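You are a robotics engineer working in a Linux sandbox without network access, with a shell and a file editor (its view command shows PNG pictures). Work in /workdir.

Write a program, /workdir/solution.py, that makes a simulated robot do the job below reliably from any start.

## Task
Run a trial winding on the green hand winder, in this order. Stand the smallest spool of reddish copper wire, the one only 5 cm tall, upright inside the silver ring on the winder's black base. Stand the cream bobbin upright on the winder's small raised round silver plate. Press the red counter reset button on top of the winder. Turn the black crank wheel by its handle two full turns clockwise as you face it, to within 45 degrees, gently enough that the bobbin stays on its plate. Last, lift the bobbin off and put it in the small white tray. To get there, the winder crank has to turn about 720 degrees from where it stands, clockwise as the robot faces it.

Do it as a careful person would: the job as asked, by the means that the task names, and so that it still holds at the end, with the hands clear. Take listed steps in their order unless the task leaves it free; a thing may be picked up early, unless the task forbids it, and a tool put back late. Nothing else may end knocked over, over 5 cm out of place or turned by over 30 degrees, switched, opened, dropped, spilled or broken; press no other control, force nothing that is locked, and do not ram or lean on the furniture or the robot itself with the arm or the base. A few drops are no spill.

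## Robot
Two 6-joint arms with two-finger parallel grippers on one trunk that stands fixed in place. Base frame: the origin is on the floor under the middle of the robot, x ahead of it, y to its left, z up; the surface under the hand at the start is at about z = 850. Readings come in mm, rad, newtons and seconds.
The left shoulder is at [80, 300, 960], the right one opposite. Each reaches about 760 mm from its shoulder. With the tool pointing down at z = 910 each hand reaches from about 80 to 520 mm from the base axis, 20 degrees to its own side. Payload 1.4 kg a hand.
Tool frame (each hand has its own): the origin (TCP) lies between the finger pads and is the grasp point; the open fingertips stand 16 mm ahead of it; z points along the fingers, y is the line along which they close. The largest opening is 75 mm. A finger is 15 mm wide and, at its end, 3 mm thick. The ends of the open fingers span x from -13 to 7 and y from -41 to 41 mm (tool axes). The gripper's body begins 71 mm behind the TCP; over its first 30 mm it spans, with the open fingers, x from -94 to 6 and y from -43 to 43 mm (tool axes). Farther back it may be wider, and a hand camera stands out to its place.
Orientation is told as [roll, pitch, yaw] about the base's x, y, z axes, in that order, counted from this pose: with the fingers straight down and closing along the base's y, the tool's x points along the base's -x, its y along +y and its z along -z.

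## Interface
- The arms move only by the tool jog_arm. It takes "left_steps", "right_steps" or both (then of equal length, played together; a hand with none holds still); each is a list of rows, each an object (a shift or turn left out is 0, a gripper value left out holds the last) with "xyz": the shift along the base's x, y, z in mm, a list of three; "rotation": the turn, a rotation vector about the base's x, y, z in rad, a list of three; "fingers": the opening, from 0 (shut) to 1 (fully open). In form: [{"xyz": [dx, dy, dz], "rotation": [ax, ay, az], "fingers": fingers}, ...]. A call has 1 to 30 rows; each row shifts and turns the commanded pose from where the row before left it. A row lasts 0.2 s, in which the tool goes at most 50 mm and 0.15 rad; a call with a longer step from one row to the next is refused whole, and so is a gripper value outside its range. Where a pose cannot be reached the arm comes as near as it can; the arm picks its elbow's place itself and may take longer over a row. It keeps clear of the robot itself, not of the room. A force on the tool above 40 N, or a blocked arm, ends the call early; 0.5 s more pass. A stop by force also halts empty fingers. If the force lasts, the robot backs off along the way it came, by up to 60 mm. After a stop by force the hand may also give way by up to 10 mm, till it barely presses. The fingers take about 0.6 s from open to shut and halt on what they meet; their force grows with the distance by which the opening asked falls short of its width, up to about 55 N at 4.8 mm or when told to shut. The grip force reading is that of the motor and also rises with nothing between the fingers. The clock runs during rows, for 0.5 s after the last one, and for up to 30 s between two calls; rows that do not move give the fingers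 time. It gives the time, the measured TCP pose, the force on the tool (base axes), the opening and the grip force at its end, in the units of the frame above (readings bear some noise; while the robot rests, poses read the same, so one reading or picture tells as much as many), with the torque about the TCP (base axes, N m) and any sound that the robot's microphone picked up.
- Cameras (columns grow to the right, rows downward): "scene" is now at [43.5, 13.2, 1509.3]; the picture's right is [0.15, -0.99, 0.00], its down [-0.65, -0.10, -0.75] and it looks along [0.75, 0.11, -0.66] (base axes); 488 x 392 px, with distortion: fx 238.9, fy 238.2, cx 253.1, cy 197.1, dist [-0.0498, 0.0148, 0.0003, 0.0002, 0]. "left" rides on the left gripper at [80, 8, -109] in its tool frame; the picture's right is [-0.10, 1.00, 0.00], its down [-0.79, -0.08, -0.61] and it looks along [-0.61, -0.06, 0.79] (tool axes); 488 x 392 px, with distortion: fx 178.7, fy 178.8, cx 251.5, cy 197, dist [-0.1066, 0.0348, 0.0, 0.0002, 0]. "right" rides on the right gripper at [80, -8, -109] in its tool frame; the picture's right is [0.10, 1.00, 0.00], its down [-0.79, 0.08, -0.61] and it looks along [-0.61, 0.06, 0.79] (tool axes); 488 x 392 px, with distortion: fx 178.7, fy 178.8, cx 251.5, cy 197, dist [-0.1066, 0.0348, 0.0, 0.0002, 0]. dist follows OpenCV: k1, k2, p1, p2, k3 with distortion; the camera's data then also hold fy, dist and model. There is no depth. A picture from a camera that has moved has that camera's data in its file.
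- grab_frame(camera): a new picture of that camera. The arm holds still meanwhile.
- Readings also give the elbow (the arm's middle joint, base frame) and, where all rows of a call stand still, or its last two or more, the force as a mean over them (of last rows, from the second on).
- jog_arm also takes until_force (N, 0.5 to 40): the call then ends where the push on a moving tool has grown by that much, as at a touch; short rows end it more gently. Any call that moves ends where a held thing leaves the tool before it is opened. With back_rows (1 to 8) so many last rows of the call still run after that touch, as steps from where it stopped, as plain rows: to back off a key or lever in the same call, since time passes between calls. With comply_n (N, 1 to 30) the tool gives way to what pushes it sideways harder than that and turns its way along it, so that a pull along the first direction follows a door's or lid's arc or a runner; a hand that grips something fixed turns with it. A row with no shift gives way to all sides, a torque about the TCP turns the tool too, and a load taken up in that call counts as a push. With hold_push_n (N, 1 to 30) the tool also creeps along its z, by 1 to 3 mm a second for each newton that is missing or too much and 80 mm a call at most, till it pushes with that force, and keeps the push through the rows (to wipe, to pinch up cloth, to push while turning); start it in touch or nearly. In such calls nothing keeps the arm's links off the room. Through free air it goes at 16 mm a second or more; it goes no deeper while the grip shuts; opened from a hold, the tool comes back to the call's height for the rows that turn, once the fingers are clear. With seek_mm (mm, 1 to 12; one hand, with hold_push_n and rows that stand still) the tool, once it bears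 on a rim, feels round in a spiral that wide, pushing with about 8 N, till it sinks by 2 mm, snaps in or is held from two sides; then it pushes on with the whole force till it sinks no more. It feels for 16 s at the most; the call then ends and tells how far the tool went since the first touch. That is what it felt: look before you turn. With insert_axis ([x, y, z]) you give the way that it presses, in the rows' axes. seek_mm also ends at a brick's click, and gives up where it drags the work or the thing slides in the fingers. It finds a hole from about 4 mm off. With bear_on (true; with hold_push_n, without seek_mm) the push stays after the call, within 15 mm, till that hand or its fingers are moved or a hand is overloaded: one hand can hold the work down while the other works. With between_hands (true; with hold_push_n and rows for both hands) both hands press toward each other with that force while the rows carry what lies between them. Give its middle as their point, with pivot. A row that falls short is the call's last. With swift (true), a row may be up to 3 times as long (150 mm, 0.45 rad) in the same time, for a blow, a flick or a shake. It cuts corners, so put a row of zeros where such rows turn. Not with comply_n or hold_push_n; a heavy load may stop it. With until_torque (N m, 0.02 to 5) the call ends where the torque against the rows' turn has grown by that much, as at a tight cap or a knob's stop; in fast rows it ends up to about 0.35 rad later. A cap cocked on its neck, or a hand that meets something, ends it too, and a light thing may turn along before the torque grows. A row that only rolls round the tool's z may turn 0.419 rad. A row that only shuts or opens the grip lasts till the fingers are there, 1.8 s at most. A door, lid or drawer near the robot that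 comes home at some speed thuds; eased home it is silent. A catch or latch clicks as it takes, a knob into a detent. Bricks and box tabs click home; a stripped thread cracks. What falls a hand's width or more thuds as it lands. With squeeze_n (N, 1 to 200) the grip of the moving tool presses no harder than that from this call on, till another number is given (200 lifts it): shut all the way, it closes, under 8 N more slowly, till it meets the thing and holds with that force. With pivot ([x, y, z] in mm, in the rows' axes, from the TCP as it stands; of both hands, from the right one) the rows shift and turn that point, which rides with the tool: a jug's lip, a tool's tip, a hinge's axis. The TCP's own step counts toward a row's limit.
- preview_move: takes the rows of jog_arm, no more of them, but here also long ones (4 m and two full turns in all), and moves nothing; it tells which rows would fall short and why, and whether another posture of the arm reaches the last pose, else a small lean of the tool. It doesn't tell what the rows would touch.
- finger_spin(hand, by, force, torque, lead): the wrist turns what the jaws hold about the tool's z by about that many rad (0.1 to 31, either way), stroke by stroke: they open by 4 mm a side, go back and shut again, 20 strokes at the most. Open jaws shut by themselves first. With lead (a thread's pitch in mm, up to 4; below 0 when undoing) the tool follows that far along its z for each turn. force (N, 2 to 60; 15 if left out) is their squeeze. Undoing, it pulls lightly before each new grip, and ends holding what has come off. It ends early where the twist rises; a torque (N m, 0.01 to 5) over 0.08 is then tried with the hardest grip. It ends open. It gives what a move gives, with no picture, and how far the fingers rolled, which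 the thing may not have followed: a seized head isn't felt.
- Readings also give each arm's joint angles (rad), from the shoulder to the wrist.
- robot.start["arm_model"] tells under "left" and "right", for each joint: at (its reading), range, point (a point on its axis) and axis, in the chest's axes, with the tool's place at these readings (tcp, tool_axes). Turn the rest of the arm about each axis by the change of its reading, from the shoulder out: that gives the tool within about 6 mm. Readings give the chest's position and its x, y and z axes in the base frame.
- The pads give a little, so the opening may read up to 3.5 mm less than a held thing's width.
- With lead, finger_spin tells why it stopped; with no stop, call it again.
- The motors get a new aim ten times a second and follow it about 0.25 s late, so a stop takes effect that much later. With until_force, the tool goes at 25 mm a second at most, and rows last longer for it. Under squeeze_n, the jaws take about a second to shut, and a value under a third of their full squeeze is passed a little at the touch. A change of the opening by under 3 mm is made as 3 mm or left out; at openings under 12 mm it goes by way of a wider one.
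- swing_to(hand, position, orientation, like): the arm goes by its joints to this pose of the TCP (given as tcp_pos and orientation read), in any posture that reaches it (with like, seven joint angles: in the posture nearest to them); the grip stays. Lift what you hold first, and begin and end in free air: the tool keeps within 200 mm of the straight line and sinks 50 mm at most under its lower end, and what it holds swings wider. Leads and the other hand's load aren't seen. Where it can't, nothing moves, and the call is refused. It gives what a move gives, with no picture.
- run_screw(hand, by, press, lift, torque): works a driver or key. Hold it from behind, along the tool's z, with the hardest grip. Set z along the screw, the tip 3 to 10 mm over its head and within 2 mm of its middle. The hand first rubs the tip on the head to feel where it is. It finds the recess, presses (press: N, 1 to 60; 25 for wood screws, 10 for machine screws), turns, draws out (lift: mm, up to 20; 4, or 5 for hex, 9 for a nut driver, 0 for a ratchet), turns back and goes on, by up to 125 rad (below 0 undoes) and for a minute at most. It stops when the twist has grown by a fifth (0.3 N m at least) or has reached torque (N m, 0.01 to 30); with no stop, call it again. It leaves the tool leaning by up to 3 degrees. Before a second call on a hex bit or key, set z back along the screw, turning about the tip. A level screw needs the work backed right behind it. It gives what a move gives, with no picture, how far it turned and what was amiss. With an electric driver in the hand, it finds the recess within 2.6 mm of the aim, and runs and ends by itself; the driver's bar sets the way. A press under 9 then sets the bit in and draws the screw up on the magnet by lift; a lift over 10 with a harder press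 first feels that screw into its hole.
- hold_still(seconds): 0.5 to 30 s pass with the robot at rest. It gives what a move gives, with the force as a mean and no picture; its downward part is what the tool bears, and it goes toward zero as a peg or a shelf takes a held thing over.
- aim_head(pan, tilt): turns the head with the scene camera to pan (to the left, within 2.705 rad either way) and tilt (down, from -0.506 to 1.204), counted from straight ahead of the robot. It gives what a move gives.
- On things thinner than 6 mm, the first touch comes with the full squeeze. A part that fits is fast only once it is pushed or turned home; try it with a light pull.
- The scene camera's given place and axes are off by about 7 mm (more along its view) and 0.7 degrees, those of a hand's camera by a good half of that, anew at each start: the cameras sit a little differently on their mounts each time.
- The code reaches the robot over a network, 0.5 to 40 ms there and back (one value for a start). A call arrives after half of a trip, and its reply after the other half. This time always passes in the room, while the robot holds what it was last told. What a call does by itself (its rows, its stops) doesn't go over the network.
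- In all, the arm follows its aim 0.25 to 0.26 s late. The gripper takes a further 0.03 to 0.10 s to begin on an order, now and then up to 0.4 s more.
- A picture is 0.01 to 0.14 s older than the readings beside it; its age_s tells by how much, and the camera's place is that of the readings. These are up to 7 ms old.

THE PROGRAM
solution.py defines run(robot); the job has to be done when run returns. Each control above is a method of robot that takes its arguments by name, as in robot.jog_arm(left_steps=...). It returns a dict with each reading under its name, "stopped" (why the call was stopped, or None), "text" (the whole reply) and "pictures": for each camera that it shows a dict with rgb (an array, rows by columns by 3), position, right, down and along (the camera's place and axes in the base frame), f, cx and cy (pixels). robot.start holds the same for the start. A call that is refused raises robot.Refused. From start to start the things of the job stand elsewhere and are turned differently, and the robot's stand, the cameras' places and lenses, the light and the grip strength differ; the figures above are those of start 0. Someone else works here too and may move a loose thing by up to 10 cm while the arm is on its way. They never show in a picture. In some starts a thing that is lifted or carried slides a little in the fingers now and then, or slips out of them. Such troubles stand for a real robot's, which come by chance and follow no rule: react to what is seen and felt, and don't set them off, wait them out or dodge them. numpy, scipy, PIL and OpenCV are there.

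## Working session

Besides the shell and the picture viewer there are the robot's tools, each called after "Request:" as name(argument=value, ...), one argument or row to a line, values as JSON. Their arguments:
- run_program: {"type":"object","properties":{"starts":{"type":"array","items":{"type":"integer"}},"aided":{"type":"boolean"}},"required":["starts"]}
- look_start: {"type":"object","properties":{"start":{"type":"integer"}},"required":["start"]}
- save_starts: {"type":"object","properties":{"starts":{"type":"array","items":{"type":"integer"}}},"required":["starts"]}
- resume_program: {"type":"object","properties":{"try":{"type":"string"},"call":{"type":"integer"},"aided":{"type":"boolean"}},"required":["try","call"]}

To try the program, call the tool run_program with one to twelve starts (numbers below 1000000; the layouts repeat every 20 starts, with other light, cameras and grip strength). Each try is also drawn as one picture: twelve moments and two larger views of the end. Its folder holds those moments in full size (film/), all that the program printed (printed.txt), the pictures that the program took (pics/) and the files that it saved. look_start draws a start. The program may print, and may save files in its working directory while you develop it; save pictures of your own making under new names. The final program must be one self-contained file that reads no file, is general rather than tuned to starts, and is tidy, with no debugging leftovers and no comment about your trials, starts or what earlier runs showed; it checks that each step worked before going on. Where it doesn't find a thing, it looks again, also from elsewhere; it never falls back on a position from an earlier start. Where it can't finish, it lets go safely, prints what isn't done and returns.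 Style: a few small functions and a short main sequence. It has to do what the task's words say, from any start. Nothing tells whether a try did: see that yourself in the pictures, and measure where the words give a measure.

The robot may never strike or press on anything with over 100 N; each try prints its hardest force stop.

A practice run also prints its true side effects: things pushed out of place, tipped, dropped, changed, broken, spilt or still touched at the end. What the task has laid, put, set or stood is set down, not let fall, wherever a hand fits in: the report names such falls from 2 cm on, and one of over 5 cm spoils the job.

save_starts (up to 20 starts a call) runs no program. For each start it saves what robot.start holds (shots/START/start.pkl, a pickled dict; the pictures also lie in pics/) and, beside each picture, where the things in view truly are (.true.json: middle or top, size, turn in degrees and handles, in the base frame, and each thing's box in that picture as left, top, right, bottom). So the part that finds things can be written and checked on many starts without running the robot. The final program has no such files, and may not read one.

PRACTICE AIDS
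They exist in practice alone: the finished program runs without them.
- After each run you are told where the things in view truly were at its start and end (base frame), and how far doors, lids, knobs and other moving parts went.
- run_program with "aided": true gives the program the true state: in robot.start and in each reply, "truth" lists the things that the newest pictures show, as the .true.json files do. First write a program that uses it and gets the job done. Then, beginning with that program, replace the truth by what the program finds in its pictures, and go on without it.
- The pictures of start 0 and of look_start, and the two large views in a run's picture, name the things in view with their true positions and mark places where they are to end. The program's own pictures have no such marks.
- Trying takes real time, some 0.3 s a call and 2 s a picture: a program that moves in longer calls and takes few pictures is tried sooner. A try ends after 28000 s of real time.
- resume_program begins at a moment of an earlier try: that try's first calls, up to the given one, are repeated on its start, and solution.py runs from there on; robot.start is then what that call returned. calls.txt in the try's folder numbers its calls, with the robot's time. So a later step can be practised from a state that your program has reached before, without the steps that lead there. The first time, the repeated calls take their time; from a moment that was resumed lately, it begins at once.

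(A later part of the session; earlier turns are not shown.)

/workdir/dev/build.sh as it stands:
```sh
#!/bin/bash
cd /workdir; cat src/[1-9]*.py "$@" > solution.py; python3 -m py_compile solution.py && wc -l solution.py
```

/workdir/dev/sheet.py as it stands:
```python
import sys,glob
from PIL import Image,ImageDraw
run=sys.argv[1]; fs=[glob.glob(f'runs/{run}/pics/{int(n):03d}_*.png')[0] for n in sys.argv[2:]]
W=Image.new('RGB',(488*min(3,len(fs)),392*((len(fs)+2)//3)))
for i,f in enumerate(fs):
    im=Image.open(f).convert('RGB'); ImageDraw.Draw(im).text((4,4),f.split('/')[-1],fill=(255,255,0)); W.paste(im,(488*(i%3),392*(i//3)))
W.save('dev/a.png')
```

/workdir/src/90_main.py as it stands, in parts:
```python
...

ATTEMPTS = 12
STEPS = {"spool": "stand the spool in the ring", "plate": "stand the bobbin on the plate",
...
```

```bash
cd /workdir; grep -l "left the tool\|slipped out" runs/*/printed.txt | while read f; do echo "$f $(grep -c 'left the tool\|slipped out' $f)"; done; ls -d runs/* | wc -l
```

```text
runs/019_start7/printed.txt 1
runs/020_start11/printed.txt 1
runs/020_start13/printed.txt 2
runs/020_start18/printed.txt 1
runs/020_start19/printed.txt 1
runs/021_start11/printed.txt 1
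runs/022_start18/printed.txt 1
runs/022_start6/printed.txt 1
runs/023_start18/printed.txt 1
runs/025_start49/printed.txt 1
runs/026_start54/printed.txt 2
runs/026_start56/printed.txt 1
runs/027_start59/printed.txt 1
runs/029_start68/printed.txt 2
runs/037_start79/printed.txt 2
runs/041_start73/printed.txt 1
runs/047_start116/printed.txt 2
runs/047_start90/printed.txt 1
runs/051_start5/printed.txt 5
166
```

```bash
cd /workdir; python3 dev/sheet.py 051_start5 27 32 107 112 189 194
```

```text
Traceback (most recent call last):
  File "/workdir/dev/sheet.py", line 3, in <module>
    run=sys.argv[1]; fs=[glob.glob(f'runs/{run}/pics/{int(n):03d}_*.png')[0] for n in sys.argv[2:]]
                         ~~~~~~~~~~~~~~~~~~~~~~~~~~~~~~~~~~~~~~~~~~~~~~~~^^^
IndexError: list index out of range
```

View /workdir/dev/a.png

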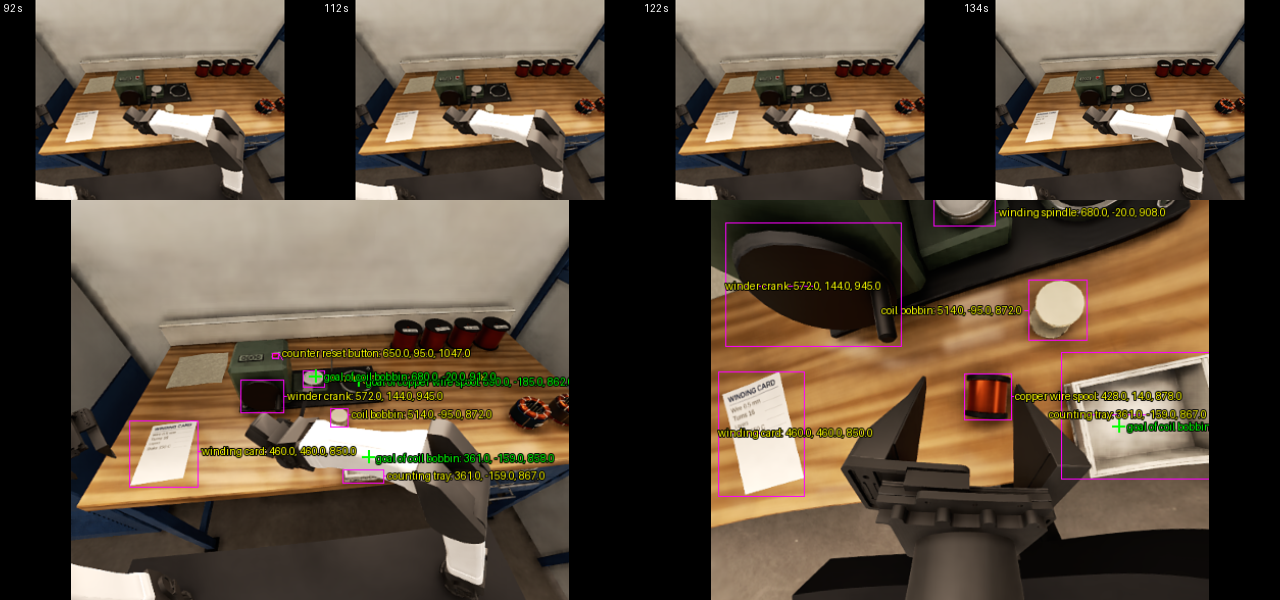

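```bash
cd /workdir; ls runs/051_start5/pics | grep png | tr '\n' ' '; echo; ls runs/051_start5 | tr '\n' ' '; cat dev/lib.py
```

```text
000_left.png 000_right.png 000_scene.png 006_scene.png 011_right.png 015_right.png 017_right.png 022_scene.png 024_right.png 029_right.png 032_right.png 038_right.png 053_scene.png 058_right.png 065_left.png 068_left.png 070_left.png 076_scene.png 078_left.png 081_left.png 084_left.png 090_left.png 092_left.png 097_left.png 100_left.png 102_left.png 110_left.png 118_scene.png 120_right.png 123_right.png 126_right.png 132_right.png 141_scene.png 145_right.png 150_scene.png 152_right.png 155_right.png 158_right.png 170_scene.png 174_right.png 179_scene.png 181_right.png 184_right.png 187_right.png 198_scene.png 202_right.png 207_scene.png 209_right.png 212_right.png 215_right.png 220_right.png 229_scene.png 233_right.png 237_scene.png 239_right.png 242_right.png 245_right.png 257_scene.png 261_right.png 265_scene.png 267_right.png 270_right.png 273_right.png 278_right.png 282_right.png 285_right.png 288_right.png 290_right.png 297_right.png 
calls.txt film film.png head005.pkl head018.pkl head043.pkl head062.pkl head099.pkl head120.pkl head128.pkl head147.pkl head155.pkl head173.pkl head181.pkl head202.pkl head210.pkl head229.pkl head237.pkl log.txt look012.pkl look014.pkl look020.pkl look024.pkl look027.pkl look032.pkl look047.pkl look055.pkl look057.pkl look064.pkl look067.pkl look070.pkl look075.pkl look077.pkl look081.pkl look084.pkl look086.pkl look093.pkl look101.pkl look104.pkl look107.pkl look112.pkl look124.pkl look130.pkl look133.pkl look136.pkl look151.pkl look157.pkl look160.pkl look163.pkl look177.pkl look183.pkl look186.pkl look189.pkl look194.pkl look206.pkl look212.pkl look215.pkl look218.pkl look233.pkl look239.pkl look242.pkl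 look245.pkl look250.pkl look254.pkl look257.pkl look259.pkl look261.pkl look268.pkl pics printed.txt solution.py import pickle,os,glob,json,time,sys
for f in sorted(glob.glob('/workdir/src/[1-8]*.py')): exec(compile(open(f).read(),f,'exec'))
np.set_printoptions(precision=1,suppress=True,linewidth=200)
def truth(s):
    T={t['name']:t for t in json.load(open(f'/workdir/shots/{s}/pics/000_scene.true.json'))['things']}
    f=lambda t:pose((*t['centre'][:2],850),(0,0,t['yaw'])); W=pose((*T['winder crank']['pivot'][:2],850))
    return dict(winder=W,handle=W,bench=W,button=W,bobbin=f(T['coil bobbin']),spool=f(T['copper wire spool']),tray=f(T['counting tray']))
def draw(view,bodies,others,sc=2,flip=False,crop=None):
    im=(255*np.clip(view.rgb/255,0,1)**0.7).astype(np.uint8)[...,::-1]
    im=cv2.resize(im,None,fx=sc,fy=sc,interpolation=cv2.INTER_CUBIC)
    if bodies:
        pts,out,i=outline(view,bodies,others,spacing=2.0); px=view.project(pts)
        for u,v in (px+.5)*sc-.5: cv2.circle(im,(int(u*16),int(v*16)),8,(255,0,255),-1,cv2.LINE_AA,4)
    if crop is not None: im=im[int(crop[1]*sc):int(crop[3]*sc),int(crop[0]*sc):int(crop[2]*sc)]
    return np.ascontiguousarray(im[::-1,::-1]) if flip else im
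def yaw_of(F): return np.degrees(np.arctan2(F[1,0],F[0,0]))
class R: pass
def restore(run,n):
    "Cell at the look or head dump n of a run"
    d=f'/workdir/runs/{run}/'; s=int(run.split('start')[1])%20
    r=R(); r.start=pickle.load(open(f'/workdir/shots/{s}/start.pkl','rb')); c=Cell(r)
    hs=sorted(glob.glob(d+'head*.pkl')); h=min(hs,key=lambda f:abs(int(f[-7:-4])-n)); h=pickle.load(open(h,'rb'))
    for a,(j,b,o,g,l) in zip(c.arms,h['arms']): a.joints,a.bias,a.offset,a.gap,a.load=j,b,o,g,l; a.calibrated=True; a.reading=a.chain(j)[0]
    c.layout=h['layout']
    if os.path.exists(d+'look%03d.pkl'%n):
        k=pickle.load(open(d+'look%03d.pkl'%n,'rb')); a=c.arms[k['side']=='left']; c.layout=k['layout']; a.load,a.gap,a.mount=k['load'],k['gap'],k['mount']; a.joints=a.solve(k["tool"])[0]; a.reading=a.chain(a.joints)[0]
    return c
```

```bash
cd /workdir; python3 dev/sheet.py 051_start5 32 38 126 132 215 220 58 145 278
```

```text
(no output)
```

View /workdir/dev/a.png

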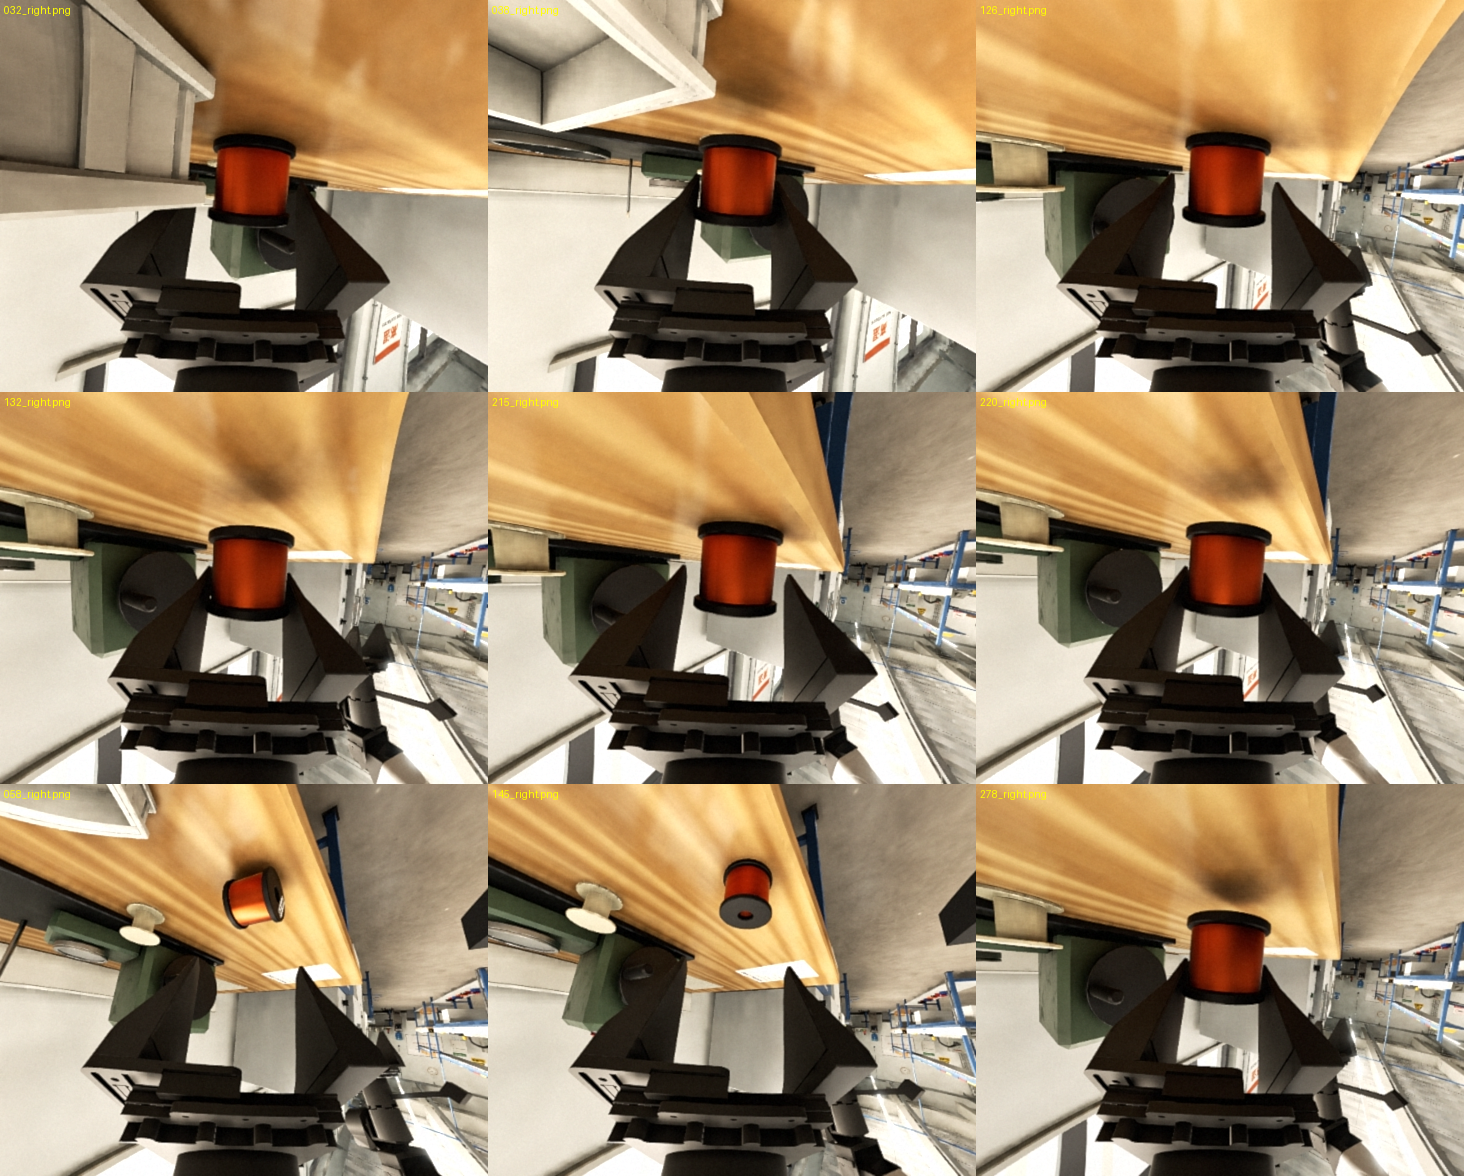

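```bash
cd /workdir; for f in $(grep -l "left the tool\|slipped out" runs/*/printed.txt); do d=$(dirname $f); echo "== $d"; [ -f $d/log.txt ] && grep -A14 "!! Trouble.*\(left the tool\|slipped out\)" $d/log.txt | grep "inspect\|!!" | cut -c1-150; done
```

```text
== runs/019_start7
[28 47s] !! Trouble: stopped in row 5 (right hand): the held thing left the tool; the commanded pose is now the measured one
== runs/020_start11
[61 88s] !! Trouble: stopped in row 5 (right hand): the held thing left the tool; the commanded pose is now the measured one
[69 103s] !! Trouble: the bobbin is not in the fingers as it was
== runs/020_start13
[32 53s] !! Trouble: stopped in row 4 (right hand): the held thing left the tool; the commanded pose is now the measured one
[53 82s] !! Trouble: stopped in row 5 (right hand): the held thing left the tool; the commanded pose is now the measured one
[60 93s] !! Trouble: the spool is not in the fingers as it was
== runs/020_start18
[295 378s] !! Trouble: stopped in row 5 (right hand): the held thing left the tool; the commanded pose is now the measured one
[302 389s] !! Trouble: the spool is not in the fingers as it was
== runs/020_start19
[260 441s] !! Trouble: stopped in row 5 (left hand): the held thing left the tool; the commanded pose is now the measured one
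[267 452s] !! Trouble: the bobbin is not in the fingers as it was
== runs/021_start11
[39 59s] !! Trouble: stopped in row 1 (right hand): the held thing left the tool; the commanded pose is now the measured one
[49 76s] !! Trouble: no hand can take the spool
== runs/022_start18
[62 118s] !! Trouble: stopped in row 6 (right hand): the held thing left the tool; the commanded pose is now the measured one
[72 135s]    inspect spool False [ 620.1 -362.7  875. ] lean 0 head 4 err [ 0.5  0.1 -0. ] tilt 180 (n72)
== runs/022_start6
[129 187s] !! Trouble: stopped in row 1 (right hand): the held thing left the tool; the commanded pose is now the measured one
[156 243s]    inspect bobbin True [687.6 -17.6 934.1] lean 0 head 121 err [ 2.7 -0.2 -2.9] tilt 5 (n156)
== runs/023_start18
[33 63s] !! Trouble: stopped in row 6 (right hand): the held thing left the tool; the commanded pose is now the measured one
[42 78s]    inspect spool False [ 512.9 -382.7  874.4] lean 0 head -7 err [ 2.7  1.5 -0.6] tilt 0 (n42)
== runs/025_start49
[239 436s] !! Trouble: stopped in row 5 (right hand): the held thing left the tool; the commanded pose is now the measured one
[246 452s]    inspect bobbin True [722.4 -44.3 939.5] lean 90 head 3 err [1.5 1.  1.5] tilt 8 (n246)
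[246 452s] !! Trouble: can't see how the bobbin stands
== runs/026_start54
[29 46s] !! Trouble: stopped in row 4 (right hand): the held thing left the tool; the commanded pose is now the measured one
[38 62s]    inspect spool False [ 563.1 -435.7  875. ] lean 0 head -22 err [0.4 0.1 0. ] tilt 0 (n38)
[54 82s] !! Trouble: stopped in row 4 (right hand): the held thing left the tool; the commanded pose is now the measured one
[63 98s]    inspect spool False [ 570.1 -435.3  876. ] lean 1 head 2 err [ 0.5 -1.4  1. ] tilt 0 (n63)
== runs/026_start56
[32 54s] !! Trouble: stopped in row 21 (right hand): the held thing left the tool; the commanded pose is now the measured one
[42 77s]    inspect spool False [ 762.9 -142.2  889.5] lean 90 head 133 err [ 1.2  0.2 -0.5] tilt 90 (n42)
[42 77s] !! Trouble: no hand can take the spool
== runs/027_start59
[29 51s] !! Trouble: stopped in row 5 (right hand): the held thing left the tool; the commanded pose is now the measured one
[38 66s]    inspect spool False [ 562.  -294.1  875.8] lean 0 head 12 err [ 2.8 -2.9  0.8] tilt 0 (n38)
== runs/029_start68
[32 55s] !! Trouble: stopped in row 4 (right hand): the held thing left the tool; the commanded pose is now the measured one
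[41 73s]    inspect spool False [ 582.3 -198.9  875.3] lean 0 head 17 err [-0.5  1.4  0.3] tilt 0 (n41)
[59 98s] !! Trouble: stopped in row 5 (right hand): the held thing left the tool; the commanded pose is now the measured one
[68 116s]    inspect spool False [ 569.4 -189.5  874.9] lean 0 head 170 err [ 0.6  0.6 -0.1] tilt 0 (n68)
== runs/037_start79
== runs/041_start73
[29 50s] !! Trouble: stopped in row 5 (right hand): the held thing left the tool; the commanded pose is now the measured one
[38 65s]    inspect spool False [ 494.8 -343.5  875.3] lean 0 head 8 err [ 0.5 -1.4  0.3] tilt 0 (n38)
== runs/047_start116
== runs/047_start90
== runs/051_start5
[113 249s] !! Trouble: stopped in row 4 (right hand): the held thing left the tool; the commanded pose is now the measured one
[124 279s]    inspect spool False [395.7 163.  874.4] lean 0 head 53 err [-1.7  0.6 -0.6] tilt 180 (n124)
[140 302s] !! Trouble: stopped in row 5 (right hand): the held thing left the tool; the commanded pose is now the measured one
[151 334s]    inspect spool False [392.1 163.7 874.4] lean 0 head 34 err [-2.4  2.2 -0.6] tilt 180 (n151)
[166 357s] !! Trouble: stopped in row 5 (right hand): the held thing left the tool; the commanded pose is now the measured one
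[177 387s]    inspect spool False [389.5 158.8 874.9] lean 0 head 33 err [-0.   3.4 -0.1] tilt 180 (n177)
[195 413s] !! Trouble: stopped in row 4 (right hand): the held thing left the tool; the commanded pose is now the measured one
[206 443s]    inspect spool False [401.4 157.2 875. ] lean 0 head 46 err [-2.1  1.7 -0. ] tilt 180 (n206)
[222 468s] !! Trouble: stopped in row 5 (right hand): the held thing left the tool; the commanded pose is now the measured one
[233 499s]    inspect spool False [408.6 165.7 874.9] lean 0 head 53 err [-1.9  1.2 -0.1] tilt 180 (n233)
```

```bash
cd /workdir; sed -i 's/^ATTEMPTS = 12/ATTEMPTS = 16/' src/90_main.py; dev/build.sh; diff dev/clean_037.py solution.py; awk 'length>120' solution.py | wc -l; grep -n "say(\|DBG\|pickle\|open(" solution.py; cp solution.py dev/clean_052.py
```

```text
1480 solution.py
808a809,816
> def halfway(arm, goal, place):
>     """A pose at place, turned as with the joints halfway to goal: the shortest turn may pass a joint's limit."""
>     joints = arm.nearest(goal)
>     if joints is None:
>         raise Trouble(f"the {arm.side} hand can't reach {goal[:3, 3].round()}")
>     return pose(place, turn_of(arm.chain((arm.joints + joints) / 2 + arm.bias)[0]))
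> 
> 
814,815c822,823
<     ways = itertools.product([0, 10, 20, 30, *range(40, 301, 20)], (0, 40, 90), (0, 40, 90, 140))
<     for cost, rise, first, second in sorted((2 * rise + a + b, rise, a, b) for rise, a, b in ways):
---
>     ways = itertools.product([0, 10, 20, 30, *range(40, 301, 20)], (0, 40, 90), (0, 40, 90, 140), (0, 2000))
>     for cost, rise, first, second, detour in sorted((way[0] + sum(way), *way) for way in ways):
819a828,829
>         if detour:
>             corners.insert(1, halfway(arm, goal, (corners[0] + corners[1])[:3, 3] / 2))
837,838c847,848
<     if room < 25 and arm.calibrated and np.linalg.norm((goal - corners[1])[:3, 3]) > 30:
<         arm.move(*corners[:2])
---
>     if room < 25 and arm.calibrated and np.linalg.norm((goal - corners[-2])[:3, 3]) > 30:
>         arm.move(*corners[:-1])
840c850
<         corners = corners[1:]
---
>         corners = corners[-2:]
1396c1406
< ATTEMPTS = 12
---
> ATTEMPTS = 16
0
```

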